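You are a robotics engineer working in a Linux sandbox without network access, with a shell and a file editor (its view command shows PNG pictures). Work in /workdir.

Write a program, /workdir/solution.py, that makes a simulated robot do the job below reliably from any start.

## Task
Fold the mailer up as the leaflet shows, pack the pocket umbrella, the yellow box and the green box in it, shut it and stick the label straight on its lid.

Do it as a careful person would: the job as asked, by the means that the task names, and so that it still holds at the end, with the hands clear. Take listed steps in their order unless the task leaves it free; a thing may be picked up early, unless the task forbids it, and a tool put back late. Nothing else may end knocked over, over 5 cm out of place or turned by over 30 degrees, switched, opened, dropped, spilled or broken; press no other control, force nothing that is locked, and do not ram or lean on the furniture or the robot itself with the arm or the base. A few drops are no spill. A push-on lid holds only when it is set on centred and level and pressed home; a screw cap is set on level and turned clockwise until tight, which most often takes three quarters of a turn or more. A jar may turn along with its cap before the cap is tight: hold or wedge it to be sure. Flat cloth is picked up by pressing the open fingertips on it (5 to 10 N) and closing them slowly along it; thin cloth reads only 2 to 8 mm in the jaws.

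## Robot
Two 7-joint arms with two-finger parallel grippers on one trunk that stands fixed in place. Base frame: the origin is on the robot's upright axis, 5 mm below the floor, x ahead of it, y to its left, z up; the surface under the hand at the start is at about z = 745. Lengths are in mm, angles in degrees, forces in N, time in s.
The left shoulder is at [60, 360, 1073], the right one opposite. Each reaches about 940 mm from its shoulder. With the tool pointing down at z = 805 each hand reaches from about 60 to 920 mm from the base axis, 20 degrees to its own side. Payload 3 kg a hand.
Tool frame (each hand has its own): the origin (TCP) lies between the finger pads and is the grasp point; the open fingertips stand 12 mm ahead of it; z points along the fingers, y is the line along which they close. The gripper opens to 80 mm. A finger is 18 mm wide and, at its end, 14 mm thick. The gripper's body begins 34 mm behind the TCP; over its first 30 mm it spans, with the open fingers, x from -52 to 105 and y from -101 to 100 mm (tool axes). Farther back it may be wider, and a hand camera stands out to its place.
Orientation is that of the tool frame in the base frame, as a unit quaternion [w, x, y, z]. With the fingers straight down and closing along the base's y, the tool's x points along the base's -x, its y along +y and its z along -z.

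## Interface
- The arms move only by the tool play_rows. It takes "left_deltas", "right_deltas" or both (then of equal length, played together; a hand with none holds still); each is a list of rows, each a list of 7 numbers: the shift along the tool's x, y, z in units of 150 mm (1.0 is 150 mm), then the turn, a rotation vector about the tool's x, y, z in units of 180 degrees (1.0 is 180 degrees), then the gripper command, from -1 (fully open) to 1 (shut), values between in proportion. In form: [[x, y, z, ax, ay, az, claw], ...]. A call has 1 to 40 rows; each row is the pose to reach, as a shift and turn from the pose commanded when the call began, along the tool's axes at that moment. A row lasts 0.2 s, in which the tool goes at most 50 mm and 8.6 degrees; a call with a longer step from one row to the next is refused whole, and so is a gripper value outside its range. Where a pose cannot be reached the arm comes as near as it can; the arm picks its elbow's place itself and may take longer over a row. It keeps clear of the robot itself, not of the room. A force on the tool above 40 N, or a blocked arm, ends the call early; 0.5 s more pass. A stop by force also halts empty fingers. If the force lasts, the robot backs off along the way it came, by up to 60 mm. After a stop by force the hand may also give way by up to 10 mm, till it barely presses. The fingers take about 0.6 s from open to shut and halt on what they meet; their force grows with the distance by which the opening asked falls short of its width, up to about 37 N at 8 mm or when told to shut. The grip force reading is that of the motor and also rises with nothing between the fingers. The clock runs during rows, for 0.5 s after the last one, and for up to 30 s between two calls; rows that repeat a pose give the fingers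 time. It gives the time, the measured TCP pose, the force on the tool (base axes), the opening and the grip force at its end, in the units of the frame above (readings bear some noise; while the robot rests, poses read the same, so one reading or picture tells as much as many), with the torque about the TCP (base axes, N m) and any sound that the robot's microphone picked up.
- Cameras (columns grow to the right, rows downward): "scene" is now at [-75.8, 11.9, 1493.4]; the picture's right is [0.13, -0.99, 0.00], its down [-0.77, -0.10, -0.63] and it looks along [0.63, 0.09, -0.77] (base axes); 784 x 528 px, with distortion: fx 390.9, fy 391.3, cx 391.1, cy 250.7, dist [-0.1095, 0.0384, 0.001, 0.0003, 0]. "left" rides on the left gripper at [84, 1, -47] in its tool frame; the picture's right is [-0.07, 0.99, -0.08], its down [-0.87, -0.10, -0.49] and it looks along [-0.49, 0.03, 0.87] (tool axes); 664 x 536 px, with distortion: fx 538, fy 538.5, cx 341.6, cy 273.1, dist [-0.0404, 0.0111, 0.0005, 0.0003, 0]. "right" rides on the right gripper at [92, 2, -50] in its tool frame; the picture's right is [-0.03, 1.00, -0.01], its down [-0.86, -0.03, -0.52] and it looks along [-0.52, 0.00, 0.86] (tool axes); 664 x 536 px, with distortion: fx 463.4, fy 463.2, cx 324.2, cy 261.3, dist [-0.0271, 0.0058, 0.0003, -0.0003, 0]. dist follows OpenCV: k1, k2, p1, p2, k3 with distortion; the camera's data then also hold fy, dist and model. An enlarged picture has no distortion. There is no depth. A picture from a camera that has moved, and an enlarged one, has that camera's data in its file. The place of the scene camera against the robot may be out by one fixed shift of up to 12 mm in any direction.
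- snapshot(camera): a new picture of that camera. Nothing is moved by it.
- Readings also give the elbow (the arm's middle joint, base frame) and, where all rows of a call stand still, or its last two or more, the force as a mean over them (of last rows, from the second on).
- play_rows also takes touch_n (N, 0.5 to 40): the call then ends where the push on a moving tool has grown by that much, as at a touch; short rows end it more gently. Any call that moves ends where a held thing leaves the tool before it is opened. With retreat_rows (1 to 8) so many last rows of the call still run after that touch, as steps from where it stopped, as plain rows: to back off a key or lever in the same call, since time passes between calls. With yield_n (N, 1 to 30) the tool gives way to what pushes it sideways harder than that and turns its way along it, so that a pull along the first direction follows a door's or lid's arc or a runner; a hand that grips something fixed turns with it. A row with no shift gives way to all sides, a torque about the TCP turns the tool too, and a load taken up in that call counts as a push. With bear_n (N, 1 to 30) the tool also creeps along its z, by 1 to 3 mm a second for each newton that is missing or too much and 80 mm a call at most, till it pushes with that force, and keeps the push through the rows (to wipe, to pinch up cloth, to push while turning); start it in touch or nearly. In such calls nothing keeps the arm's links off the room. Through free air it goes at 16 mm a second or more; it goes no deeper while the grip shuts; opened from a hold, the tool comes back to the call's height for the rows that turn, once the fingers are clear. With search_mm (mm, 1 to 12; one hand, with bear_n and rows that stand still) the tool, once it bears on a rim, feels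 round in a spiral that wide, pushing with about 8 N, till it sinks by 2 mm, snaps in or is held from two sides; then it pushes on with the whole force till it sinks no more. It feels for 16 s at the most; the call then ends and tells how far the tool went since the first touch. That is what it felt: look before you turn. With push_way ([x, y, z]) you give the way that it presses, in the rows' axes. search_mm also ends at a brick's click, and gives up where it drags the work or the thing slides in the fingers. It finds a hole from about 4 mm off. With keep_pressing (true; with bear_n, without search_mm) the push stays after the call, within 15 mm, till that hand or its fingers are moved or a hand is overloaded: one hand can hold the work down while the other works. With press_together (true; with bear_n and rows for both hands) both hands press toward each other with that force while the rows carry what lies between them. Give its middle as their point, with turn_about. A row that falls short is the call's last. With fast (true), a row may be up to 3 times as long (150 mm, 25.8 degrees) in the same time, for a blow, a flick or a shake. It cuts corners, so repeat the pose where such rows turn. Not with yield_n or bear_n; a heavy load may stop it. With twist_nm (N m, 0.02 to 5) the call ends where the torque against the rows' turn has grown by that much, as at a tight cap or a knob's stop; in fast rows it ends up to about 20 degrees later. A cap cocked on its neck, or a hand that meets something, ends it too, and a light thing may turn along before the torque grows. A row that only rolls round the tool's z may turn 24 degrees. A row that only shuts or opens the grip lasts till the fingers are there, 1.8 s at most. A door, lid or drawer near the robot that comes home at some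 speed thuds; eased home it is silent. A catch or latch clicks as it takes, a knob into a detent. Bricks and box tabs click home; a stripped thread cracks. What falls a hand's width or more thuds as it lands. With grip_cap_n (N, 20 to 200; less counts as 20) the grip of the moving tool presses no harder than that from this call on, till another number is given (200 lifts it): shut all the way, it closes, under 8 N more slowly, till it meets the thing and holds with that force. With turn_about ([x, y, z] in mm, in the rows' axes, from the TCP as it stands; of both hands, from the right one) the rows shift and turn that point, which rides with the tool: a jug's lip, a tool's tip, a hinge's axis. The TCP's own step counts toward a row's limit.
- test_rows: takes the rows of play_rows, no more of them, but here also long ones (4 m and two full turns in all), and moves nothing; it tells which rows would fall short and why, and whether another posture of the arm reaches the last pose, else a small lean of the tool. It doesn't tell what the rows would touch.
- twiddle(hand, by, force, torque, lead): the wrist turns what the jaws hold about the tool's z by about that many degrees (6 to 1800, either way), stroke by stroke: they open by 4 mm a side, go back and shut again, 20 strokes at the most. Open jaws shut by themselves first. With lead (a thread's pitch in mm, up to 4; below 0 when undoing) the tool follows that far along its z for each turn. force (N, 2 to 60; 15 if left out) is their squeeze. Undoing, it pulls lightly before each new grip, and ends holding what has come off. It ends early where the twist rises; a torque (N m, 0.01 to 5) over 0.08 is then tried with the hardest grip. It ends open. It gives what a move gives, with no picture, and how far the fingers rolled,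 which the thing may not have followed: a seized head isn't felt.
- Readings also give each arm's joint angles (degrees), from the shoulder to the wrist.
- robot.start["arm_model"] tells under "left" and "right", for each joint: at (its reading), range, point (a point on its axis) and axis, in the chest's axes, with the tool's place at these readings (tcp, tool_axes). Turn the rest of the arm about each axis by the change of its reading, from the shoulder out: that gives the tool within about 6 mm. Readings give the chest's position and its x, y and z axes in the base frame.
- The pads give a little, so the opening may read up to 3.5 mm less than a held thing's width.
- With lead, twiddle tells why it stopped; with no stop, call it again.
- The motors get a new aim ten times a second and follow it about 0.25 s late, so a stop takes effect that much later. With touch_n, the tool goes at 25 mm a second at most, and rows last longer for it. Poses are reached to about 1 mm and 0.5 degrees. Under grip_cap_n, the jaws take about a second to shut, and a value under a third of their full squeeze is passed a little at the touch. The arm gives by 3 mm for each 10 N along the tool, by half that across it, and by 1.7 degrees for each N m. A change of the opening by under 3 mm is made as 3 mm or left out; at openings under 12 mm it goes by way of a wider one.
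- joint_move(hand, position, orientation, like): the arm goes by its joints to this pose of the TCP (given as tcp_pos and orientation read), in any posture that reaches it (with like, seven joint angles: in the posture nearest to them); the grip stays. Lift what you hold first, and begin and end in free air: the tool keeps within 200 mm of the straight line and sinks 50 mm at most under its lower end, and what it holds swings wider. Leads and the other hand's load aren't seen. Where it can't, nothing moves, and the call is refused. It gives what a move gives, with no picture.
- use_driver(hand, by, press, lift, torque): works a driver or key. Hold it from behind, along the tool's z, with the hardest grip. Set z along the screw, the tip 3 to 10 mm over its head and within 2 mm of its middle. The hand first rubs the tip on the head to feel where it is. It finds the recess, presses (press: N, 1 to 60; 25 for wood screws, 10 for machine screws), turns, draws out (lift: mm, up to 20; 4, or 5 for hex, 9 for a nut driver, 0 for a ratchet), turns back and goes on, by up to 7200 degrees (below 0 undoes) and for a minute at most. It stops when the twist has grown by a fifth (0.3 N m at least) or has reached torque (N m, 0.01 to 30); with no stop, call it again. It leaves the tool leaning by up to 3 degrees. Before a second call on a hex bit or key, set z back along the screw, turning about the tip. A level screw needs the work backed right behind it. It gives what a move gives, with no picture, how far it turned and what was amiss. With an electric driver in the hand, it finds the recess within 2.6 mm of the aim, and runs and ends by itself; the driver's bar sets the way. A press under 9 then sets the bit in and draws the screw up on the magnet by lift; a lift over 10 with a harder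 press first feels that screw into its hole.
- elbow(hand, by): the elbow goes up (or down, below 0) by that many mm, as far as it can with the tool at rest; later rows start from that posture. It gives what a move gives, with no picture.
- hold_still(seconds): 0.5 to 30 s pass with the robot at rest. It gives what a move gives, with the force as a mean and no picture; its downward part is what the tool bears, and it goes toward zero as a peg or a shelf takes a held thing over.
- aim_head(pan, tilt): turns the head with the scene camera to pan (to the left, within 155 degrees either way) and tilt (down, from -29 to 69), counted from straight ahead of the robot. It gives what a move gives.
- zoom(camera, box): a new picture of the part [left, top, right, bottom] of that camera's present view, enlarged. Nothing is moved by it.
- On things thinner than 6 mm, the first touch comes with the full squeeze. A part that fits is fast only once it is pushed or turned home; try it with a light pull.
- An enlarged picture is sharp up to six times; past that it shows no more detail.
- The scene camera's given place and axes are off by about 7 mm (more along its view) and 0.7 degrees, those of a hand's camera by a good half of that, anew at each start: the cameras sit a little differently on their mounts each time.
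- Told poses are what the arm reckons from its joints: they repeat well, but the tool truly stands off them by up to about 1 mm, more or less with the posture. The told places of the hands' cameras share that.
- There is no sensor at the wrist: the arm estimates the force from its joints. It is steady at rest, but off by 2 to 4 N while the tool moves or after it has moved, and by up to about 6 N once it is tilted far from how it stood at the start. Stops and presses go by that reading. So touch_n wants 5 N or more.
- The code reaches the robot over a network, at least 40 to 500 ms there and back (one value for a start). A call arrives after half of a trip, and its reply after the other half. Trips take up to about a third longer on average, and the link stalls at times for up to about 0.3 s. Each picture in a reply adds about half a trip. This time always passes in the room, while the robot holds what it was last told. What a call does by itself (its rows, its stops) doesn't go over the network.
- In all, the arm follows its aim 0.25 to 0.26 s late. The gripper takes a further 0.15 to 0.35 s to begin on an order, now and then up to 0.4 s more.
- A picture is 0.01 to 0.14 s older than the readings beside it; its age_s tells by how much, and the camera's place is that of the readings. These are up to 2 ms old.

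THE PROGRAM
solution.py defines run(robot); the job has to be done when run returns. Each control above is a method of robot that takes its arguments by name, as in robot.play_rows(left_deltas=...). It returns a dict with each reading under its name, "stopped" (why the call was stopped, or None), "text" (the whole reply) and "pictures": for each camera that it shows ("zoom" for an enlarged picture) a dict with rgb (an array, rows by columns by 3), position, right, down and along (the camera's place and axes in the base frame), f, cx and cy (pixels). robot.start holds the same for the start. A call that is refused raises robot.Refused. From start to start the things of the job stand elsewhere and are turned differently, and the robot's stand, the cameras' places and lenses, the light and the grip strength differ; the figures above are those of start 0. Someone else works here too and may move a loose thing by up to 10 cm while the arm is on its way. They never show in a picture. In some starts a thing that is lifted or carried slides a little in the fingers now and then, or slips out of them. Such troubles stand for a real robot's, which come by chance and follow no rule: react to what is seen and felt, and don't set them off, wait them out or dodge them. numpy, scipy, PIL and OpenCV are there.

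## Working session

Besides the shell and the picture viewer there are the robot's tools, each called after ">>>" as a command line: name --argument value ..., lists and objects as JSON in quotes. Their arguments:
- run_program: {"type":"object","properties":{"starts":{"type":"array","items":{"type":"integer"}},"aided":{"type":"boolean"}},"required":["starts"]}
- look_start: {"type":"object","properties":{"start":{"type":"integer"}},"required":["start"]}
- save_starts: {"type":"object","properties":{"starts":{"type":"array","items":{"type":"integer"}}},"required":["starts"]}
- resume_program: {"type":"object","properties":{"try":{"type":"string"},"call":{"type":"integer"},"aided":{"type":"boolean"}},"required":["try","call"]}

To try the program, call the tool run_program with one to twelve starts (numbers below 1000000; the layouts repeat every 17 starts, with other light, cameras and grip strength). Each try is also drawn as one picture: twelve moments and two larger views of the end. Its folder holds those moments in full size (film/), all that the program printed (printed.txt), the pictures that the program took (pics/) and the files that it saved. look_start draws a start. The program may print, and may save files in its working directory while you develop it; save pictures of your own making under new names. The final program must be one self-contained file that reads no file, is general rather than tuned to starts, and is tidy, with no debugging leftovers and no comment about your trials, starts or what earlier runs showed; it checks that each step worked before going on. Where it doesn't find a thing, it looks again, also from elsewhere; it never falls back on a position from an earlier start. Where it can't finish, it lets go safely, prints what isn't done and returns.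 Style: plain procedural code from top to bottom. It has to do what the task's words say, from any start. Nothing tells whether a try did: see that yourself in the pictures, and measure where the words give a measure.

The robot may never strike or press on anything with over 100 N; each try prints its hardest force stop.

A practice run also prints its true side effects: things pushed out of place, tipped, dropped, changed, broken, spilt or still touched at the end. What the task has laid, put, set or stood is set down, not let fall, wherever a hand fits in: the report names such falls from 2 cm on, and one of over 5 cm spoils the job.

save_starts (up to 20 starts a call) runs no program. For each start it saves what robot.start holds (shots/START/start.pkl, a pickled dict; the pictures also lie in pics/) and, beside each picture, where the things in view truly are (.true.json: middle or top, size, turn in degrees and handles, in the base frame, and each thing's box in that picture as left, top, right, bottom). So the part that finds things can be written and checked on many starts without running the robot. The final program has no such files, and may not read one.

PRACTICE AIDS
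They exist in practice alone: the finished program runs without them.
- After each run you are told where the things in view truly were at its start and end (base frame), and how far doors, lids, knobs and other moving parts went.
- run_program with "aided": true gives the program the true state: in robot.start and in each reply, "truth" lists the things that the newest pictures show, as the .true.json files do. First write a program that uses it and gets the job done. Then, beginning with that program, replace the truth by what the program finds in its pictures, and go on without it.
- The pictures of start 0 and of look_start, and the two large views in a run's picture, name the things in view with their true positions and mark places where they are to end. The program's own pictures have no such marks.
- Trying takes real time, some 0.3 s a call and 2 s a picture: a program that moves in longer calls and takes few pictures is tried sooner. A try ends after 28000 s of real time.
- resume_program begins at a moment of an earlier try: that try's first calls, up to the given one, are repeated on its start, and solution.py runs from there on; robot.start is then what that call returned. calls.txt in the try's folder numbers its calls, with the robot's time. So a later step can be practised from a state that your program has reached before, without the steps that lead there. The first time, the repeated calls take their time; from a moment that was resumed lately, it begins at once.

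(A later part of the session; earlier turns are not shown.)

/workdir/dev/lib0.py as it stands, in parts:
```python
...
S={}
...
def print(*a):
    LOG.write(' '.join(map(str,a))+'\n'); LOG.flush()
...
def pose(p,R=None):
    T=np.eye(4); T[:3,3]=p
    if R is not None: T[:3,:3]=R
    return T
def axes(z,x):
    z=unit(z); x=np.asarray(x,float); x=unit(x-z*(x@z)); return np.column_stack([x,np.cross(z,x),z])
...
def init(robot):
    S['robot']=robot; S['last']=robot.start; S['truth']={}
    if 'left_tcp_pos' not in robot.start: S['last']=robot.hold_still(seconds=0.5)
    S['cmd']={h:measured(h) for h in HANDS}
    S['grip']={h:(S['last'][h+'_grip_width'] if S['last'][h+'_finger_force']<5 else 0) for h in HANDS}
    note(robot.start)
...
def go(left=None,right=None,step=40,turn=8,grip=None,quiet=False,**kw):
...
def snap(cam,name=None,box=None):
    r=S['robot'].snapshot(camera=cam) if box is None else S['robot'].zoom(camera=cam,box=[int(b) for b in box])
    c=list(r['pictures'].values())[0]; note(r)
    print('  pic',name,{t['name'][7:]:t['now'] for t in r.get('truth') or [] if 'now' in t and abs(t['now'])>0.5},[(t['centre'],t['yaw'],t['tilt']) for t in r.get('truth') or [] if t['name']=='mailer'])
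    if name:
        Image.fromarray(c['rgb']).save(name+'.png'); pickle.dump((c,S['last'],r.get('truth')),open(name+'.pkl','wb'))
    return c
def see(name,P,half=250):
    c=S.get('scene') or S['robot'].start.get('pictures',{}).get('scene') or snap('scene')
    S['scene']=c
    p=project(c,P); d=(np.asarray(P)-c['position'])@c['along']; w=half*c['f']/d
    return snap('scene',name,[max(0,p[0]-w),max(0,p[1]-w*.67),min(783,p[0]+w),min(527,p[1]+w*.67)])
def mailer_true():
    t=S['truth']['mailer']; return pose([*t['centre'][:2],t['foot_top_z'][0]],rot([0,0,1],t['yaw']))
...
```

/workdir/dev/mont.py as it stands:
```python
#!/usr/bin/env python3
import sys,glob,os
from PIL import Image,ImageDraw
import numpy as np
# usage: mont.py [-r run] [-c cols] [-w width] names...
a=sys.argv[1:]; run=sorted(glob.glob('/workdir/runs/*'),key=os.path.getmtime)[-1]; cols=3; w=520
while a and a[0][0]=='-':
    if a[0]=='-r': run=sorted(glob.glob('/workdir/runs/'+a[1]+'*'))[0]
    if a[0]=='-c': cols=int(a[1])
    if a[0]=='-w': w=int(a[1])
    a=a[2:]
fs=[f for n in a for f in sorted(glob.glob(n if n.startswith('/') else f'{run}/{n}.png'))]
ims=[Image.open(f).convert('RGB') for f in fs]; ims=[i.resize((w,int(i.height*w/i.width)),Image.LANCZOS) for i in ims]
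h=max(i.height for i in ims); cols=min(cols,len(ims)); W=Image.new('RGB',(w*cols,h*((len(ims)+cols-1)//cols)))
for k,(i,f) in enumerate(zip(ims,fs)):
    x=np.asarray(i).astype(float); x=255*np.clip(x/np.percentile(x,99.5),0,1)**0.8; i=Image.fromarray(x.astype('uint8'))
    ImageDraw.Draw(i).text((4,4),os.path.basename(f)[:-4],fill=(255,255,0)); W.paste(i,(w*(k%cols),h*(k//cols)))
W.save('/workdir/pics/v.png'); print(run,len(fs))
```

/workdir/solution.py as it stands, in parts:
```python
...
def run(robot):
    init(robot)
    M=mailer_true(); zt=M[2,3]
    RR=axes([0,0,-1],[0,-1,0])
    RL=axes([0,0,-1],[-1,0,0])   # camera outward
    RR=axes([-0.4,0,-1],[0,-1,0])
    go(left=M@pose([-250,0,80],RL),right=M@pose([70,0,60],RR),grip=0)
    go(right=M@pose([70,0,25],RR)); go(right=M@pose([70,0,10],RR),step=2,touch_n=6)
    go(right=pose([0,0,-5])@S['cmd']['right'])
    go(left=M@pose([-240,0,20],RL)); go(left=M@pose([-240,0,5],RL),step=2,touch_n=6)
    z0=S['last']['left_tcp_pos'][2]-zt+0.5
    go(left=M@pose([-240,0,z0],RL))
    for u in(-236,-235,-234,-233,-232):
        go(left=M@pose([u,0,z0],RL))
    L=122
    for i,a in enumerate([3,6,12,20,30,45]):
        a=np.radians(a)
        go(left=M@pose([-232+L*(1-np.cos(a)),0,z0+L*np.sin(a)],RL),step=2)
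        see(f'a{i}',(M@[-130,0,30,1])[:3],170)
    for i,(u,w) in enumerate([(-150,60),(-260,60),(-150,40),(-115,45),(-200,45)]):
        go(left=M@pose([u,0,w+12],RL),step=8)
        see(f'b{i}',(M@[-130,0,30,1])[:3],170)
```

```bash
cd /workdir/dev; ./lg; ./mont.py -c 4 -w 400 'a*' 'b*'
```

```text
/workdir/runs/004_start14
  t 3.1 l [429.1, 182.9, 826.8] err [0.2 0.2] F [0.2, 0.1, -0.7] g 0.0 r [428.7, -136.8, 807.1] err [0.4 0.2] F [-1.6, -2.6, -1.0] g 0.0  
  t 4.1 r [428.7, -136.3, 771.7] err [0.8 0. ] F [-0.6, -0.4, -0.8] g 0.0  
  t 5.8 r [428.7, -137.2, 765.7] err [8.7 0.2] F [-0.7, -0.9, -0.4] g 0.0 stopped in row 5 (right hand): the force on the tool changed by as much as was asked; the  
  t 6.8 r [429.1, -137.0, 764.7] err [4.  0.2] F [-2.3, -0.6, 10.9] g 0.0  
  t 7.9 l [429.1, 173.4, 766.8] err [0.5 0.3] F [0.0, 1.2, 0.7] g 0.0  
  t 10.1 l [428.4, 173.3, 758.7] err [6.7 0.3] F [0.8, 0.6, -1.0] g 0.0 stopped in row 7 (left hand): the force on the tool changed by as much as was asked; the c 
  t 11.0 l [429.4, 173.2, 758.8] err [0.6 0.3] F [1.6, 0.6, -1.3] g 0.0  
  t 12.0 l [430.0, 168.9, 758.9] err [1.  0.3] F [2.1, 0.9, -1.0] g 0.0  
  t 12.9 l [429.8, 167.8, 758.8] err [0.9 0.3] F [1.7, 1.2, -0.5] g 0.0  
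  t 13.9 l [429.7, 166.8, 759.0] err [0.8 0.3] F [1.2, 0.9, -0.5] g 0.0  
  t 14.8 l [429.9, 166.3, 759.0] err [1.  0.3] F [1.7, 2.7, -0.3] g 0.0  
  t 15.8 l [429.7, 166.0, 759.0] err [1.2 0.3] F [1.5, 4.0, 0.0] g 0.0  
  t 17.3 l [429.8, 165.2, 766.0] err [1.  0.4] F [1.9, 3.3, -1.1] g 0.0  
  pic a0 {'left inner wall': 0.7, 'left wall top': 0.9, 'left outer wall': 1.9} [([429.0, -68.0, 748.0], -90.0, 0)]
  t 19.4 l [429.7, 163.8, 772.2] err [0.9 0.3] F [1.1, -0.1, -1.8] g 0.0  
  pic a1 {'left inner wall': 0.9, 'left wall top': 1.1, 'left outer wall': 0.6} [([429.0, -68.0, 748.0], -90.0, 0)]
  t 22.2 l [429.6, 161.9, 785.0] err [0.9 0.3] F [0.1, -0.3, 0.2] g 0.0  
  pic a2 {'left inner wall': 0.9, 'left wall top': 1.1, 'left outer wall': 0.6} [([429.0, -68.0, 748.0], -90.0, 0)]
  t 25.4 l [429.6, 157.5, 800.7] err [0.7 0.3] F [0.8, 0.9, -1.9] g 0.0  
  pic a3 {'left inner wall': 0.9, 'left wall top': 1.1, 'left outer wall': 0.6} [([429.0, -68.0, 748.0], -90.0, 0)]
  t 28.9 l [429.6, 148.0, 820.2] err [0.9 0.3] F [-0.5, 0.4, -3.1] g 0.0  
  pic a4 {'left inner wall': 0.9, 'left wall top': 1.1, 'left outer wall': 0.6} [([429.0, -68.0, 748.0], -90.0, 0)]
  t 33.5 l [429.6, 128.3, 845.7] err [1.2 0.3] F [0.4, -0.5, -2.2] g 0.0  
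  pic a5 {'left inner wall': 0.9, 'left wall top': 1.1, 'left outer wall': 0.6} [([429.0, -68.0, 748.0], -90.0, 0)]
  t 36.2 l [429.7, 82.3, 819.0] err [1.  0.3] F [0.5, 1.7, -0.9] g 0.0  
  pic b0 {'left wall top': 1.1, 'left outer wall': 0.6, 'left inner wall': 0.9} [([429.0, -68.0, 748.0], -90.0, 0)]
  t 40.4 l [429.6, 192.4, 819.0] err [0.8 0.1] F [1.2, 0.5, -1.8] g 0.0  
  pic b1 {'left inner wall': 0.9, 'left wall top': 1.1, 'left outer wall': 0.6} [([429.0, -68.0, 748.0], -90.0, 0)]
  t 44.5 l [429.7, 82.2, 799.5] err [1.2 0.3] F [0.3, 1.4, -0.8] g 0.0  
  pic b2 {'left wall top': 1.1, 'left outer wall': 0.6, 'left inner wall': 0.8} [([429.0, -68.0, 748.0], -90.0, 0)]
  t 46.9 l [429.8, 47.1, 804.0] err [1.2 0.3] F [0.7, 0.1, 0.0] g 0.0  
  pic b3 {'left outer wall': 0.6, 'left wall top': 1.1, 'left inner wall': 0.8} [([429.0, -68.0, 748.0], -90.0, 0)]
  t 50.4 l [429.8, 132.5, 804.1] err [0.9 0.1] F [0.3, -0.3, -0.7] g 0.0  
  pic b4 {'left inner wall': 0.8, 'left wall top': 1.1, 'left outer wall': 0.6} [([429.0, -68.0, 748.0], -90.0, 0)]
/workdir/runs/004_start14 11
```

View /workdir/pics/v.png

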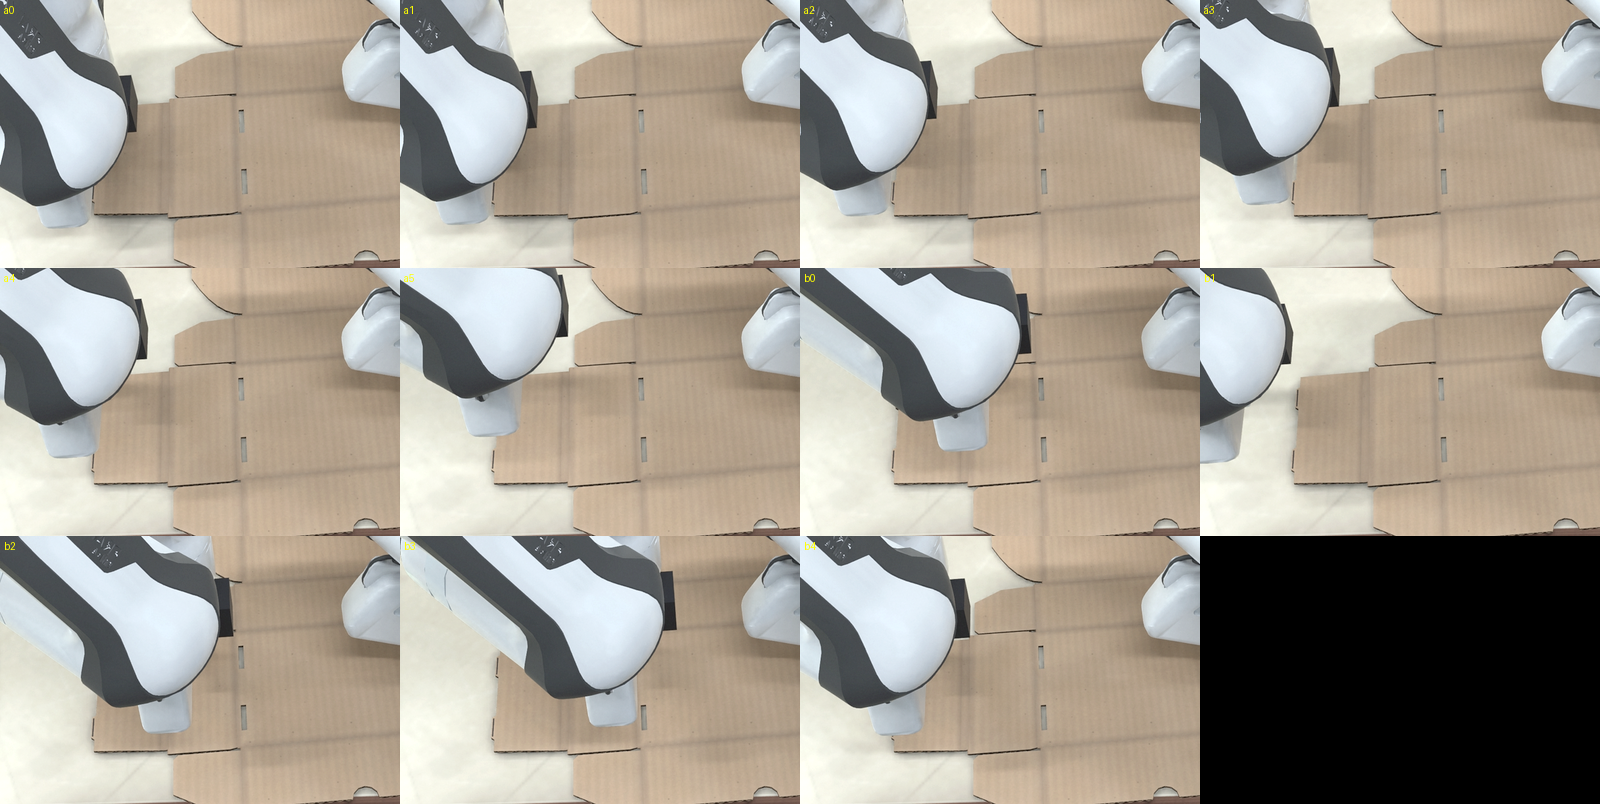

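```bash
cd /workdir/dev; cat > e2.py <<'E'
def run(robot):
    init(robot)
    M=mailer_true(); zt=M[2,3]
    RL=axes([0,0,-1],[0,1,0])   # camera outward
    RR=axes([0,0.4,-1],[0,1,0])
    go(left=M@pose([-250,0,80],M[:3,:3].T@RL),right=M@pose([70,0,60],M[:3,:3].T@RR),grip=0)
    RL=M[:3,:3].T@RL; RR=M[:3,:3].T@RR
    go(right=M@pose([70,0,25],RR),quiet=True); go(right=M@pose([70,0,10],RR),step=2,touch_n=6)
    go(right=pose([0,0,-8])@S['cmd']['right'])
    go(left=M@pose([-240,0,20],RL),quiet=True); go(left=M@pose([-240,0,5],RL),step=2,touch_n=6)
    z0=S['last']['left_tcp_pos'][2]-zt+0.5
    go(left=[M@pose([-240,0,z0],RL),M@pose([-232,0,z0],RL)],step=2)
    for i,(u,w) in enumerate([(-230,7),(-227,15),(-222,25),(-210,35),(-190,42),(-160,45),(-260,45),(-140,30),(-220,30),(-114,30),(-200,30),(-100,30),(-200,30),(-85,35),(-200,35)]):
        go(left=M@pose([u,0,w+z0],RL),step=3 if i<4 else 10)
        snap('right',f'b{i:02d}')
    robot.hold_still(seconds=20); snap('right','c')
E
cat lib0.py e2.py > ../solution.py
```

```text
(no output)
```

>>> run_program --starts '[14]' --aided true

```text
start 14: the program ran to its end; ended at 77 s after 39 calls; force stops 0; side effects: um box is still touched; picture: runs/005_start14/film.png
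truly, at the start (base frame, mm): mailer middle [429.0, -67.0, 748.0], turned -90.0 degrees; pocket umbrella middle [711.0, 260.0, 760.0], turned 83.0 degrees; mailer inside top [433.0, -67.0, 750.0], turned -90.0 degrees; yellow box middle [376.0, -401.0, 758.0], turned 104.0 degrees; green box middle [483.0, 343.0, 759.0], turned 50.0 degrees; label middle [503.0, -400.0, 822.0], turned -118.0 degrees; mailer right back ear middle [519.0, -194.0, 748.0], turned to 0.0 degrees (shut 90.0, open 0.0); label feeder middle [537.0, -418.0, 784.0], turned -118.0 degrees; mailer right inner wall middle [430.0, -264.0, 748.0], turned to 0.0 degrees (shut 90.0, open 0.0); mailer right wall top middle [430.0, -232.0, 748.0], turned to 0.0 degrees (shut 90.0, open 0.0); mailer right lid wing middle [610.0, -180.0, 748.0], turned to 0.0 degrees (shut 90.0, open 0.0); mailer right outer wall middle [430.0, -200.0, 748.0], turned to 0.0 degrees (shut 90.0, open 0.0); mailer back wall middle [520.0, -67.0, 748.0], turned to -0.0 degrees (shut 90.0, open 0.0); mailer right front ear middle [340.0, -195.0, 748.0], turned to -0.0 degrees (shut 90.0, open 0.0); mailer lid middle [609.0, -66.0, 748.0], turned to -0.0 degrees (shut 90.0, open 0.0); mailer left back ear middle [518.0, 60.0, 748.0], turned to 0.0 degrees (shut 90.0, open 0.0)
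truly, at the end (base frame, mm): mailer middle [429.0, -69.0, 748.0], turned -89.0 degrees; pocket umbrella middle [711.0, 260.0, 760.0], turned 83.0 degrees; mailer inside top [433.0, -69.0, 750.0], turned -89.0 degrees; yellow box middle [376.0, -401.0, 758.0], turned 104.0 degrees; green box middle [483.0, 343.0, 759.0], turned 50.0 degrees; label middle [503.0, -400.0, 822.0], turned -118.0 degrees; mailer left inner wall middle [428.0, 127.0, 749.0], turned to 0.0 degrees (shut 90.0, open 0.0); mailer left wall top middle [428.0, 95.0, 749.0], turned to 0.0 degrees (shut 90.0, open 0.0); mailer right outer wall middle [431.0, -202.0, 748.0], turned to -0.0 degrees (shut 90.0, open 0.0); mailer left outer wall middle [428.0, 63.0, 748.0], turned to 0.4 degrees (shut 90.0, open 0.0); mailer right wall top middle [431.0, -234.0, 748.0], turned to -0.0 degrees (shut 90.0, open 0.0); mailer right front ear middle [341.0, -197.0, 748.0], turned to 0.0 degrees (shut 90.0, open 0.0); mailer right back ear middle [520.0, -196.0, 748.0], turned to 0.0 degrees (shut 90.0, open 0.0); mailer front wall middle [339.0, -70.0, 748.0], turned to 0.0 degrees (shut 90.0, open 0.0); mailer back wall middle [520.0, -69.0, 748.0], turned to -0.0 degrees (shut 90.0, open 0.0); mailer left back ear middle [517.0, 59.0, 748.0], turned to 0.0 degrees (shut 90.0, open 0.0)
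truly, parts that move: mailer right back ear turns from 90 (shut) to 0 (open) degrees: 0 at the start, 0 to 0 on the way, 0 at the end; mailer right inner wall turns from 90 (shut) to 0 (open) degrees: 0 at the start, 0 to 0 on the way, -0 at the end; mailer right wall top turns from 90 (shut) to 0 (open) degrees: 0 at the start, 0 to 0 on the way, -0 at the end; mailer right lid wing turns from 90 (shut) to 0 (open) degrees: 0 at the start, 0 to 0 on the way, 0 at the end; mailer right outer wall turns from 90 (shut) to 0 (open) degrees: 0 at the start, 0 to 0 on the way, -0 at the end; mailer back wall turns from 90 (shut) to 0 (open) degrees: -0 at the start, -0 to -0 on the way, -0 at the end; mailer right front ear turns from 90 (shut) to 0 (open) degrees: -0 at the start, -0 to -0 on the way, 0 at the end; mailer lid turns from 90 (shut) to 0 (open) degrees: -0 at the start, -0 to -0 on the way, -0 at the end
```

```bash
cd /workdir/dev; ./lg; ./mont.py -c 4 -w 350 'b*' c
```

```text
/workdir/runs/005_start14
  t 3.1 l [429.0, 183.0, 826.6] err [0.4 0.3] F [0.7, 0.2, -0.4] g 0.0 r [429.2, -137.6, 807.3] err [0.7 0.1] F [-1.6, -2.7, -0.6] g 0.0  
  t 6.1 r [428.1, -137.2, 764.2] err [7.3 0.2] F [-0.4, -1.0, -0.2] g 0.0 stopped in row 6 (right hand): the force on the tool changed by as much as was asked; the  
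  t 7.1 r [428.2, -137.2, 763.8] err [7.6 0.2] F [-4.9, -1.0, 22.9] g 0.0  
  t 10.2 l [428.9, 173.2, 758.7] err [6.7 0.3] F [0.3, 0.2, -1.2] g 0.0 stopped in row 6 (left hand): the force on the tool changed by as much as was asked; the c 
  t 11.9 l [428.8, 164.9, 759.1] err [0.2 0.3] F [1.5, 1.6, -1.4] g 0.0  
  t 13.3 l [428.6, 163.2, 766.0] err [0.5 0.3] F [1.4, 1.3, -2.3] g 0.0  
  pic b00 {} [([429.0, -69.0, 748.0], -90.0, 0)]
  t 15.2 l [429.0, 160.2, 774.5] err [0.4 0.3] F [-0.1, 0.4, -2.0] g 0.0  
  pic b01 {} [([429.0, -69.0, 748.0], -90.0, 0)]
  t 17.4 l [429.4, 154.5, 783.8] err [0.8 0.3] F [1.3, -0.1, -1.1] g 0.0  
  pic b02 {} [([429.0, -69.0, 748.0], -90.0, 0)]
  t 19.9 l [428.9, 142.9, 794.2] err [0.1 0.3] F [1.3, 0.7, -1.7] g 0.0  
  pic b03 {} [([429.0, -69.0, 748.0], -90.0, 0)]
  t 21.8 l [429.1, 122.9, 801.7] err [0.5 0.3] F [0.9, 0.2, -0.5] g 0.0  
  pic b04 {} [([429.0, -69.0, 748.0], -90.0, 0)]
  t 23.9 l [429.4, 92.6, 803.9] err [0.6 0.3] F [0.7, -0.2, -0.5] g 0.0  
  pic b05 {} [([429.0, -69.0, 748.0], -89.0, 0)]
  t 27.2 l [429.7, 193.3, 804.4] err [0.8 0.2] F [-0.2, -0.2, -0.9] g 0.0  
  pic b06 {} [([429.0, -69.0, 748.0], -89.0, 0)]
  t 31.1 l [429.2, 72.9, 789.0] err [0.3 0.4] F [0.4, 1.5, -0.3] g 0.0  
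  pic b07 {} [([429.0, -69.0, 748.0], -89.0, 0)]
  t 34.0 l [429.2, 153.1, 789.3] err [0.2 0.3] F [1.0, -0.7, -0.7] g 0.0  
  pic b08 {} [([429.0, -69.0, 748.0], -89.0, 0)]
  t 37.6 l [429.3, 46.7, 789.1] err [0.4 0.4] F [0.5, 0.8, -1.8] g 0.0  
  pic b09 {} [([429.0, -69.0, 748.0], -89.0, 0)]
  t 40.7 l [429.4, 132.7, 789.5] err [0.6 0.1] F [1.1, -0.8, -1.9] g 0.0  
  pic b10 {} [([429.0, -69.0, 748.0], -89.0, 0)]
  t 44.1 l [428.9, 32.7, 788.9] err [0.4 0.4] F [-0.4, 1.0, -1.3] g 0.0  
  pic b11 {} [([429.0, -69.0, 748.0], -89.0, 0)]
  t 47.4 l [429.2, 132.8, 789.6] err [0.5 0.2] F [1.0, -0.8, -1.8] g 0.0  
  pic b12 {} [([429.0, -69.0, 748.0], -89.0, 0)]
  t 51.1 l [429.3, 17.5, 794.1] err [0.6 0.4] F [0.8, -0.5, -1.1] g 0.0  
  pic b13 {} [([429.0, -69.0, 748.0], -89.0, 0)]
  t 54.9 l [429.2, 132.4, 794.3] err [0.6 0.1] F [1.0, -0.7, -1.3] g 0.0  
  pic b14 {} [([429.0, -69.0, 748.0], -89.0, 0)]
  pic c {} [([429.0, -69.0, 748.0], -89.0, 0)]
/workdir/runs/005_start14 16
```

View /workdir/pics/v.png

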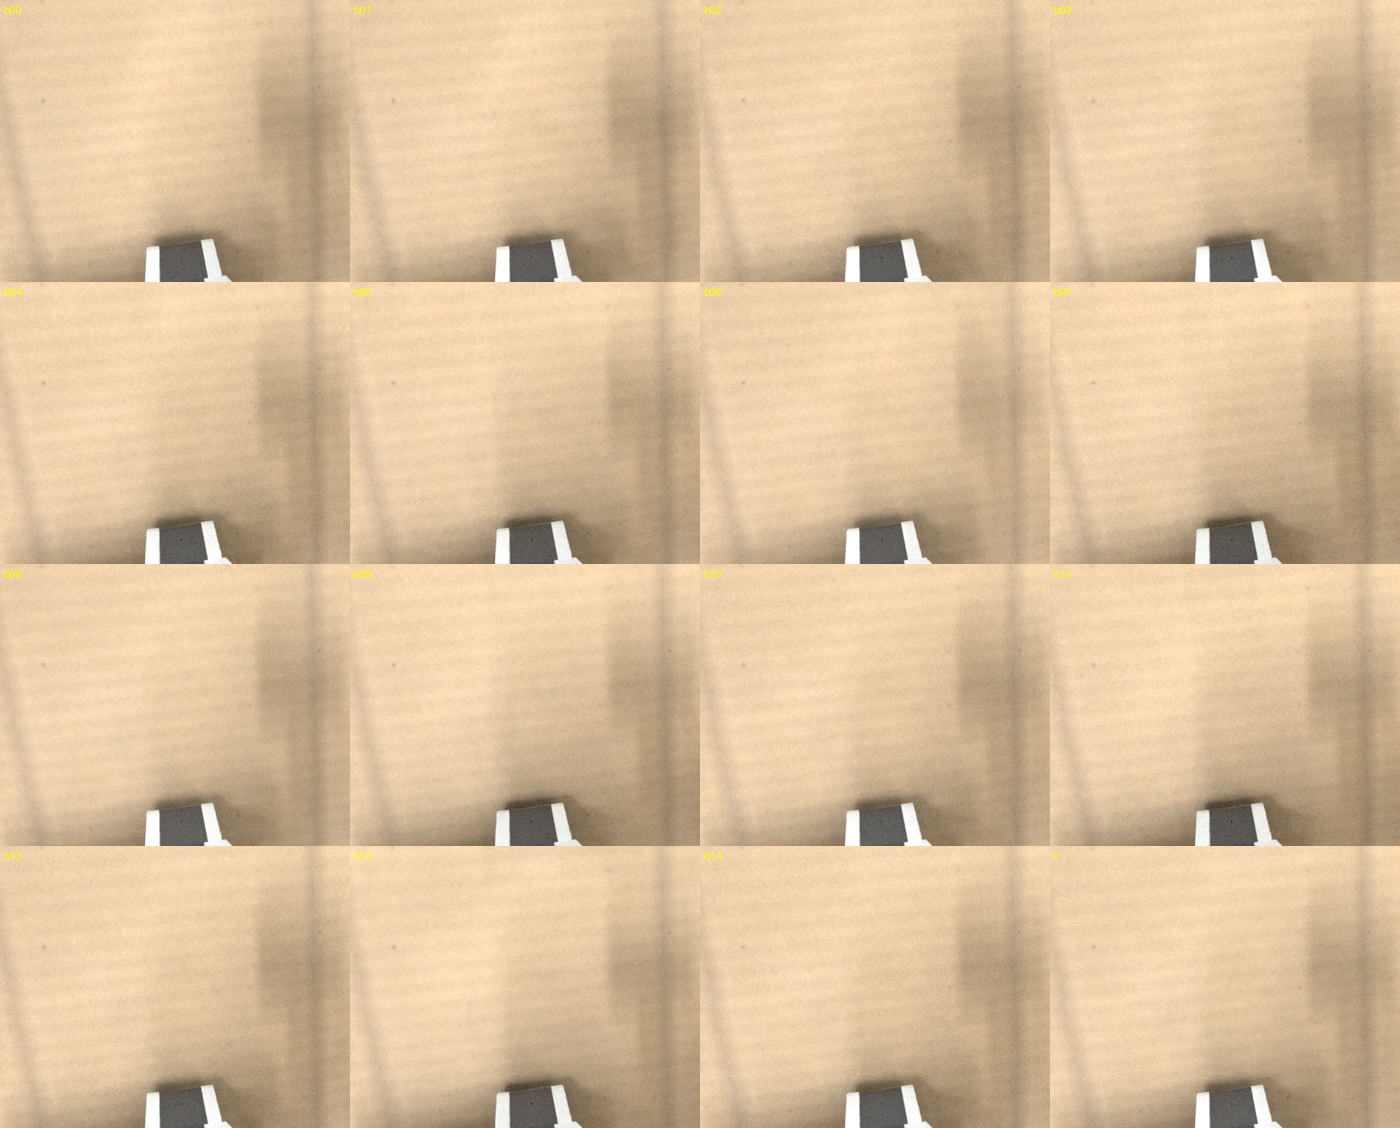

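```bash
cd /workdir/dev; cat > e2.py <<'E'
def run(robot):
    init(robot)
    M=mailer_true(); zt=M[2,3]
    RL=axes([0,0,-1],[-1,0,0])   # camera outward
    RR=axes([-0.4,0,-1],[-1,0,0])
    go(left=M@pose([-250,0,80],RL),right=M@pose([70,0,60],RR),grip=0)
    go(right=M@pose([70,0,25],RR),quiet=True); go(right=M@pose([70,0,10],RR),step=2,touch_n=6)
    go(right=pose([0,0,-8])@S['cmd']['right'])
    go(left=M@pose([-240,0,20],RL),quiet=True); go(left=M@pose([-240,0,5],RL),step=2,touch_n=6)
    z0=S['last']['left_tcp_pos'][2]-zt+0.5
    go(left=[M@pose([-240,0,z0],RL)],step=2)
    see(None,(M@[-130,0,30,1])[:3],170)
    go(left=[M@pose([-228,0,z0],RL)],step=1)
    see(None,(M@[-130,0,30,1])[:3],170)
    for i,(u,w) in enumerate([(-226,7),(-223,15),(-218,25),(-210,35),(-190,42),(-160,45),(-260,45),(-140,30),(-220,30),(-114,30),(-200,30),(-100,30),(-200,30),(-85,35),(-200,35)]):
        go(left=M@pose([u,0,w+z0],RL),step=3 if i<4 else 10)
        see(f'b{i:02d}',(M@[-130,0,30,1])[:3],170)
    robot.hold_still(seconds=20); see('c',(M@[-130,0,30,1])[:3],170)
E
cat lib0.py e2.py > ../solution.py
```

```text
(no output)
```

>>> run_program --starts '[14]' --aided true

```text
start 14: the program ran to its end; ended at 80 s after 42 calls; force stops 0; side effects: um box is still touched; picture: runs/006_start14/film.png
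truly, at the start (base frame, mm): mailer middle [429.0, -67.0, 748.0], turned -90.0 degrees; pocket umbrella middle [711.0, 260.0, 760.0], turned 83.0 degrees; mailer inside top [433.0, -67.0, 750.0], turned -90.0 degrees; yellow box middle [376.0, -401.0, 758.0], turned 104.0 degrees; green box middle [483.0, 343.0, 759.0], turned 50.0 degrees; label middle [503.0, -400.0, 822.0], turned -118.0 degrees; mailer right back ear middle [519.0, -194.0, 748.0], turned to 0.0 degrees (shut 90.0, open 0.0); label feeder middle [537.0, -418.0, 784.0], turned -118.0 degrees; mailer right inner wall middle [430.0, -264.0, 748.0], turned to 0.0 degrees (shut 90.0, open 0.0); mailer right wall top middle [430.0, -232.0, 748.0], turned to 0.0 degrees (shut 90.0, open 0.0); mailer right lid wing middle [610.0, -180.0, 748.0], turned to 0.0 degrees (shut 90.0, open 0.0); mailer right outer wall middle [430.0, -200.0, 748.0], turned to 0.0 degrees (shut 90.0, open 0.0); mailer back wall middle [520.0, -67.0, 748.0], turned to -0.0 degrees (shut 90.0, open 0.0); mailer right front ear middle [340.0, -195.0, 748.0], turned to -0.0 degrees (shut 90.0, open 0.0); mailer lid middle [609.0, -66.0, 748.0], turned to -0.0 degrees (shut 90.0, open 0.0); mailer left back ear middle [518.0, 60.0, 748.0], turned to 0.0 degrees (shut 90.0, open 0.0)
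truly, at the end (base frame, mm): mailer middle [430.0, -73.0, 748.0], turned -89.0 degrees; pocket umbrella middle [711.0, 260.0, 760.0], turned 83.0 degrees; mailer inside top [434.0, -73.0, 750.0], turned -89.0 degrees; yellow box middle [376.0, -401.0, 758.0], turned 104.0 degrees; green box middle [483.0, 343.0, 759.0], turned 50.0 degrees; label middle [503.0, -400.0, 822.0], turned -118.0 degrees; mailer left inner wall middle [427.0, 123.0, 749.0], turned to -0.0 degrees (shut 90.0, open 0.0); mailer left wall top middle [428.0, 91.0, 749.0], turned to 0.0 degrees (shut 90.0, open 0.0); mailer right outer wall middle [432.0, -206.0, 748.0], turned to -0.0 degrees (shut 90.0, open 0.0); mailer left outer wall middle [428.0, 59.0, 749.0], turned to 0.8 degrees (shut 90.0, open 0.0); mailer right wall top middle [432.0, -238.0, 748.0], turned to 0.0 degrees (shut 90.0, open 0.0); mailer right front ear middle [342.0, -202.0, 748.0], turned to -0.0 degrees (shut 90.0, open 0.0); mailer front wall middle [340.0, -75.0, 748.0], turned to 0.0 degrees (shut 90.0, open 0.0); mailer right back ear middle [521.0, -200.0, 748.0], turned to 0.0 degrees (shut 90.0, open 0.0); mailer back wall middle [520.0, -72.0, 748.0], turned to -0.0 degrees (shut 90.0, open 0.0); mailer left back ear middle [517.0, 55.0, 748.0], turned to 0.0 degrees (shut 90.0, open 0.0)
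truly, parts that move: mailer right back ear turns from 90 (shut) to 0 (open) degrees: 0 at the start, 0 to 0 on the way, 0 at the end; mailer right inner wall turns from 90 (shut) to 0 (open) degrees: 0 at the start, 0 to 0 on the way, 0 at the end; mailer right wall top turns from 90 (shut) to 0 (open) degrees: 0 at the start, 0 to 0 on the way, 0 at the end; mailer right lid wing turns from 90 (shut) to 0 (open) degrees: 0 at the start, 0 to 0 on the way, 0 at the end; mailer right outer wall turns from 90 (shut) to 0 (open) degrees: 0 at the start, 0 to 0 on the way, -0 at the end; mailer back wall turns from 90 (shut) to 0 (open) degrees: -0 at the start, -0 to -0 on the way, -0 at the end; mailer right front ear turns from 90 (shut) to 0 (open) degrees: -0 at the start, -0 to -0 on the way, -0 at the end; mailer lid turns from 90 (shut) to 0 (open) degrees: -0 at the start, -0 to -0 on the way, -0 at the end
```

```bash
cd /workdir/dev; ./lg
```

```text
/workdir/runs/006_start14
  t 3.1 l [429.0, 183.0, 826.6] err [0.4 0.3] F [0.7, 0.2, -0.4] g 0.0 r [429.2, -137.6, 807.3] err [0.7 0.1] F [-1.6, -2.7, -0.6] g 0.0  
  t 6.1 r [428.1, -137.2, 764.2] err [7.3 0.2] F [-0.4, -1.0, -0.2] g 0.0 stopped in row 6 (right hand): the force on the tool changed by as much as was asked; the  
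  t 7.1 r [428.2, -137.2, 763.8] err [7.6 0.2] F [-4.9, -1.0, 22.9] g 0.0  
  t 10.2 l [428.9, 173.2, 758.7] err [6.7 0.3] F [0.3, 0.2, -1.2] g 0.0 stopped in row 6 (left hand): the force on the tool changed by as much as was asked; the c 
  t 11.2 l [429.0, 173.2, 758.7] err [0.5 0.3] F [0.1, 0.4, -1.2] g 0.0  
  pic None {} [([429.0, -67.0, 748.0], -90.0, 0)]
  t 14.7 l [429.0, 160.7, 759.1] err [0.3 0.3] F [0.7, 3.7, -1.4] g 0.0  
  pic None {} [([430.0, -73.0, 748.0], -89.0, 0)]
  t 16.4 l [428.9, 158.7, 765.5] err [0.8 0.3] F [0.8, 0.3, -2.5] g 0.0  
  pic b00 {'left outer wall': 0.9} [([430.0, -74.0, 748.0], -89.0, 0)]
  t 18.4 l [429.7, 156.2, 774.2] err [0.7 0.3] F [-0.7, -0.3, -0.9] g 0.0  
  pic b01 {'left outer wall': 0.9} [([430.0, -74.0, 748.0], -89.0, 0)]
  t 20.5 l [428.9, 150.8, 784.0] err [0.3 0.3] F [-0.3, 0.6, -1.9] g 0.0  
  pic b02 {'left outer wall': 0.9} [([430.0, -74.0, 748.0], -89.0, 0)]
  t 22.9 l [428.9, 142.8, 793.7] err [0.5 0.3] F [0.2, -0.8, -0.8] g 0.0  
  pic b03 {'left outer wall': 0.9} [([430.0, -74.0, 748.0], -89.0, 0)]
  t 24.8 l [429.1, 122.5, 801.5] err [0.6 0.3] F [0.8, 1.4, -0.6] g 0.0  
  pic b04 {'left outer wall': 0.9} [([430.0, -74.0, 748.0], -89.0, 0)]
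  t 27.0 l [429.8, 92.7, 804.9] err [1.1 0.3] F [0.8, 0.2, -2.0] g 0.0  
  pic b05 {'left outer wall': 0.9} [([430.0, -74.0, 748.0], -89.0, 0)]
  t 30.3 l [429.1, 193.0, 804.1] err [0.1 0.2] F [0.3, -1.0, -1.4] g 0.0  
  pic b06 {'left outer wall': 0.9} [([430.0, -74.0, 748.0], -89.0, 0)]
  t 34.3 l [429.4, 72.5, 788.9] err [0.7 0.4] F [0.2, -0.2, -1.7] g 0.0  
  pic b07 {'left outer wall': 0.8} [([430.0, -74.0, 748.0], -89.0, 0)]
  t 37.3 l [429.3, 152.8, 789.5] err [0.5 0.3] F [0.8, -0.8, -1.6] g 0.0  
  pic b08 {'left outer wall': 0.8} [([430.0, -74.0, 748.0], -89.0, 0)]
  t 40.8 l [429.4, 46.6, 789.3] err [0.6 0.3] F [0.2, -0.3, -1.4] g 0.0  
  pic b09 {'left outer wall': 0.8} [([430.0, -74.0, 748.0], -89.0, 0)]
  t 44.0 l [428.9, 133.2, 789.6] err [0.5 0.1] F [-0.4, 0.1, -1.7] g 0.0  
  pic b10 {'left outer wall': 0.8} [([430.0, -74.0, 748.0], -89.0, 0)]
  t 47.4 l [429.2, 33.1, 789.1] err [0.2 0.4] F [0.6, 0.3, -1.0] g 0.0  
  pic b11 {'left outer wall': 0.8} [([430.0, -73.0, 748.0], -89.0, 0)]
  t 50.7 l [428.7, 132.7, 789.8] err [0.7 0.1] F [0.3, -0.2, -1.9] g 0.0  
  pic b12 {'left outer wall': 0.8} [([430.0, -73.0, 748.0], -89.0, 0)]
  t 54.5 l [428.8, 17.5, 793.6] err [0.8 0.4] F [0.4, 0.0, -1.6] g 0.0  
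  pic b13 {'left outer wall': 0.8} [([430.0, -73.0, 748.0], -89.0, 0)]
  t 58.2 l [428.7, 132.6, 793.7] err [0.7 0.2] F [1.0, -1.6, -0.7] g 0.0  
  pic b14 {'left outer wall': 0.8} [([430.0, -73.0, 748.0], -89.0, 0)]
  pic c {'left outer wall': 0.8} [([430.0, -73.0, 748.0], -89.0, 0)]
```

```bash
cd /workdir/runs/006_start14; python3 -c "
import pickle
for n in ('b00','b01','b05','c'):
    c,r,t=pickle.load(open(n+'.pkl','rb')); print(r['right_tcp_pos'],r['right_wrist_force'],r['right_wrist_torque'])
"; cd ../004_start14;  python3 -c "
import pickle
for n in ('a0','a1','a5','b4'):
    c,r,t=pickle.load(open(n+'.pkl','rb')); print(r['right_tcp_pos'],r['right_wrist_force'],r['right_wrist_torque'])
"
```

```text
[428.1, -137.3, 764.1] [-1.3, -1.0, 0.6] [0.01, -0.09, 0.1]
[428.1, -137.3, 764.1] [-1.1, -0.6, 0.8] [-0.03, -0.08, 0.11]
[428.1, -137.3, 764.1] [-1.1, -0.1, 0.5] [0.0, -0.09, 0.1]
[428.1, -137.3, 764.1] [-1.4, -0.7, 0.7] [0.01, -0.07, 0.12]
[429.0, -137.9, 765.5] [-0.5, -2.7, 2.4] [-0.05, -0.22, 0.05]
[428.9, -137.6, 765.5] [-0.6, -2.2, 1.9] [-0.04, -0.28, 0.0]
[428.9, -137.4, 765.5] [-0.9, -1.9, 2.5] [-0.01, -0.3, 0.05]
[429.0, -137.3, 765.5] [-0.4, -1.7, 2.4] [-0.01, -0.28, -0.01]
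```

```bash
cd /workdir/dev; python3 - <<'E'
s=open('e2.py').read()
s=s.replace("""    go(right=pose([0,0,-8])@S['cmd']['right'])
""","""    go(right=pose([0,0,-5])@S['cmd']['right'])
    go(right=S['cmd']['right']);go(right=S['cmd']['right'],left=S['cmd']['left']); go(left=S['cmd']['left']); print(S['last']['right_wrist_force'])
    go(right=S['cmd']['right'])
    go(right=pose([0,0,10])@S['cmd']['right'])
    go(right=[S['cmd']['right']]*8,bear_n=15,keep_pressing=True,push_way=list(map(float,S['cmd']['right'][:3,:3].T@[0,0,-1])))
""").replace("[-228,0,z0]","[-231,0,z0]").replace("(-226,7),(-223,15),(-218,25)","(-229,7),(-226,15),(-220,25)")
s=s.replace("        see(f'b{i:02d}',(M@[-130,0,30,1])[:3],170)","        see(f'b{i:02d}',(M@[-130,0,30,1])[:3],170)\n        if i==2:\n            print(S['last']['right_wrist_force'])\n            if S['truth']['mailer left outer wall']['now']<2: return")
open('e2.py','w').write(s)
E
cat lib0.py e2.py > ../solution.py
```

```text
(no output)
```

>>> run_program --starts '[14]' --aided true

```text
start 14: the program ran to its end; ended at 28 s after 22 calls; force stops 0; side effects: um box is still touched; picture: runs/007_start14/film.png
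truly, at the start (base frame, mm): mailer middle [429.0, -67.0, 748.0], turned -90.0 degrees; pocket umbrella middle [711.0, 260.0, 760.0], turned 83.0 degrees; mailer inside top [433.0, -67.0, 750.0], turned -90.0 degrees; yellow box middle [376.0, -401.0, 758.0], turned 104.0 degrees; green box middle [483.0, 343.0, 759.0], turned 50.0 degrees; label middle [503.0, -400.0, 822.0], turned -118.0 degrees; mailer right back ear middle [519.0, -194.0, 748.0], turned to 0.0 degrees (shut 90.0, open 0.0); label feeder middle [537.0, -418.0, 784.0], turned -118.0 degrees; mailer right inner wall middle [430.0, -264.0, 748.0], turned to 0.0 degrees (shut 90.0, open 0.0); mailer right wall top middle [430.0, -232.0, 748.0], turned to 0.0 degrees (shut 90.0, open 0.0); mailer right lid wing middle [610.0, -180.0, 748.0], turned to 0.0 degrees (shut 90.0, open 0.0); mailer right outer wall middle [430.0, -200.0, 748.0], turned to 0.0 degrees (shut 90.0, open 0.0); mailer back wall middle [520.0, -67.0, 748.0], turned to -0.0 degrees (shut 90.0, open 0.0); mailer right front ear middle [340.0, -195.0, 748.0], turned to -0.0 degrees (shut 90.0, open 0.0); mailer lid middle [609.0, -66.0, 748.0], turned to -0.0 degrees (shut 90.0, open 0.0); mailer left back ear middle [518.0, 60.0, 748.0], turned to 0.0 degrees (shut 90.0, open 0.0)
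truly, at the end (base frame, mm): mailer middle [430.0, -69.0, 748.0], turned -90.0 degrees; pocket umbrella middle [711.0, 260.0, 760.0], turned 83.0 degrees; mailer inside top [434.0, -69.0, 750.0], turned -90.0 degrees; yellow box middle [376.0, -401.0, 758.0], turned 104.0 degrees; green box middle [483.0, 343.0, 759.0], turned 50.0 degrees; label middle [503.0, -400.0, 822.0], turned -118.0 degrees; mailer left inner wall middle [429.0, 128.0, 750.0], turned to 1.2 degrees (shut 90.0, open 0.0); mailer right outer wall middle [430.0, -201.0, 748.0], turned to 0.0 degrees (shut 90.0, open 0.0); mailer left wall top middle [429.0, 96.0, 748.0], turned to 1.2 degrees (shut 90.0, open 0.0); mailer left outer wall middle [429.0, 64.0, 748.0], turned to 0.2 degrees (shut 90.0, open 0.0); mailer right wall top middle [430.0, -234.0, 748.0], turned to -0.0 degrees (shut 90.0, open 0.0); mailer right front ear middle [341.0, -197.0, 748.0], turned to 0.0 degrees (shut 90.0, open 0.0); mailer right back ear middle [520.0, -196.0, 748.0], turned to 0.0 degrees (shut 90.0, open 0.0); mailer front wall middle [339.0, -69.0, 748.0], turned to 0.0 degrees (shut 90.0, open 0.0); mailer back wall middle [520.0, -68.0, 748.0], turned to -0.0 degrees (shut 90.0, open 0.0); mailer right inner wall middle [431.0, -266.0, 748.0], turned to -0.0 degrees (shut 90.0, open 0.0)
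truly, parts that move: mailer right back ear turns from 90 (shut) to 0 (open) degrees: 0 at the start, 0 to 0 on the way, 0 at the end; mailer right inner wall turns from 90 (shut) to 0 (open) degrees: 0 at the start, 0 to 0 on the way, -0 at the end; mailer right wall top turns from 90 (shut) to 0 (open) degrees: 0 at the start, 0 to 0 on the way, -0 at the end; mailer right lid wing turns from 90 (shut) to 0 (open) degrees: 0 at the start, 0 to 0 on the way, 0 at the end; mailer right outer wall turns from 90 (shut) to 0 (open) degrees: 0 at the start, 0 to 0 on the way, 0 at the end; mailer back wall turns from 90 (shut) to 0 (open) degrees: -0 at the start, -0 to -0 on the way, -0 at the end; mailer right front ear turns from 90 (shut) to 0 (open) degrees: -0 at the start, -0 to -0 on the way, 0 at the end; mailer lid turns from 90 (shut) to 0 (open) degrees: -0 at the start, -0 to -0 on the way, -0 at the end
```

```bash
cd /workdir/dev; ./lg
```

```text
/workdir/runs/007_start14
  t 3.1 l [429.0, 183.0, 826.6] err [0.4 0.3] F [0.7, 0.2, -0.4] g 0.0 r [429.2, -137.6, 807.3] err [0.7 0.1] F [-1.6, -2.7, -0.6] g 0.0  
  t 6.1 r [428.1, -137.2, 764.2] err [7.3 0.2] F [-0.4, -1.0, -0.2] g 0.0 stopped in row 6 (right hand): the force on the tool changed by as much as was asked; the  
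  t 7.1 r [428.4, -137.1, 763.9] err [4.7 0.2] F [-3.0, -0.9, 13.8] g 0.0  
  t 8.0 r [428.4, -137.1, 763.9] err [4.7 0.2] F [-3.0, -0.8, 13.6] g 0.0  
  t 9.0 l [428.9, 182.9, 826.8] err [0.2 0.3] F [0.7, 0.3, -0.9] g 0.0 r [428.4, -137.1, 763.9] err [4.7 0.2] F [-3.0, -1.1, 13.8] g 0.0  
  t 9.9 l [428.9, 182.9, 826.8] err [0.2 0.3] F [0.6, 0.3, -0.9] g 0.0  
[-3.1, -0.8, 14.0]
  t 10.9 r [428.5, -137.1, 763.9] err [4.7 0.2] F [-2.9, -0.7, 14.0] g 0.0  
  t 11.9 r [428.6, -137.5, 769.2] err [0.6 0.1] F [-1.1, -1.2, -2.0] g 0.0  
  t 14.2 r [428.6, -137.1, 764.2] err [5.  0.1] F [-3.5, -1.1, 14.8] g 0.0  
  t 17.5 l [428.5, 173.5, 758.9] err [6.9 0.3] F [0.7, 0.5, -0.5] g 0.0 stopped in row 7 (left hand): the force on the tool changed by as much as was asked; the c 
  t 18.4 l [429.5, 172.3, 758.9] err [1.  0.3] F [0.0, -0.2, -0.9] g 0.0  
  pic None {} [([429.0, -67.0, 748.0], -90.0, 0)]
  t 21.4 l [429.3, 165.8, 759.6] err [1.8 0.5] F [0.2, 8.6, 0.2] g 0.0  
  pic None {} [([429.0, -68.0, 748.0], -90.0, 0)]
  t 23.1 l [429.3, 164.4, 766.1] err [2.4 0.6] F [1.6, 7.5, -1.7] g 0.0  
  pic b00 {'left inner wall': 1.1, 'left wall top': 1.4, 'left outer wall': 1.9} [([430.0, -69.0, 748.0], -90.0, 0)]
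  t 25.1 l [429.1, 159.0, 774.0] err [0.4 0.2] F [0.8, 1.2, -0.8] g 0.0  
  pic b01 {'left inner wall': 1.2, 'left wall top': 1.2} [([430.0, -69.0, 748.0], -90.0, 0)]
  t 27.2 l [429.2, 152.3, 784.7] err [0.8 0.2] F [0.3, 0.1, -1.8] g 0.0  
  pic b02 {'left inner wall': 1.2, 'left wall top': 1.2} [([430.0, -69.0, 748.0], -90.0, 0)]
[-3.4, -4.0, 14.1]
```

```bash
cd /workdir/dev; cat >> lib0.py <<'E'
def ang(n): return S['truth']['mailer '+n]['now']
def hold(h,T,f=15):
    go(**{h:pose([0,0,6])@T},quiet=True)
    go(**{h:[S['cmd'][h]]*8},bear_n=f,keep_pressing=True,push_way=list(map(float,S['cmd'][h][:3,:3].T@[0,0,-1])))
E
cat > e2.py <<'E'
def run(robot):
    init(robot)
    M=mailer_true(); zt=M[2,3]
    RL=axes([0,0,-1],[-1,0,0])   # camera outward
    RR=axes([-0.4,0,-1],[-1,0,0])
    go(left=M@pose([-250,0,80],RL),right=M@pose([70,0,60],RR),grip=0,quiet=True)
    hold('right',M@pose([70,0,17],RR),25)
    go(left=M@pose([-240,0,20],RL),quiet=True); go(left=M@pose([-240,0,5],RL),step=2,touch_n=6)
    z0=S['last']['left_tcp_pos'][2]-zt
    P=(M@[-130,0,30,1])[:3]
    for k in range(5):
        M=mailer_true()
        go(left=[M@pose([-240,0,z0+10],RL),M@pose([-240,0,z0],RL)],step=10,quiet=True)
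        go(left=[M@pose([-231,0,z0],RL)],step=3)
        go(left=[M@pose([u,0,z0+w],RL) for u,w in [(-229,7),(-225,14),(-218,20),(-205,24)]],step=9)
        see(None,P,170)
        if ang('left outer wall')>4: break
    else: return
    for i,(u,w) in enumerate([(-260,24),(-160,20),(-260,20),(-135,20),(-220,20),(-114,20),(-200,20),(-100,25),(-200,25),(-85,30),(-200,30)]):
        go(left=M@pose([u,0,w+z0],RL),step=10)
        see(f'b{i:02d}',P,170)
    robot.hold_still(seconds=20); see('c',P,170)
E
cat lib0.py e2.py > ../solution.py
```

```text
(no output)
```

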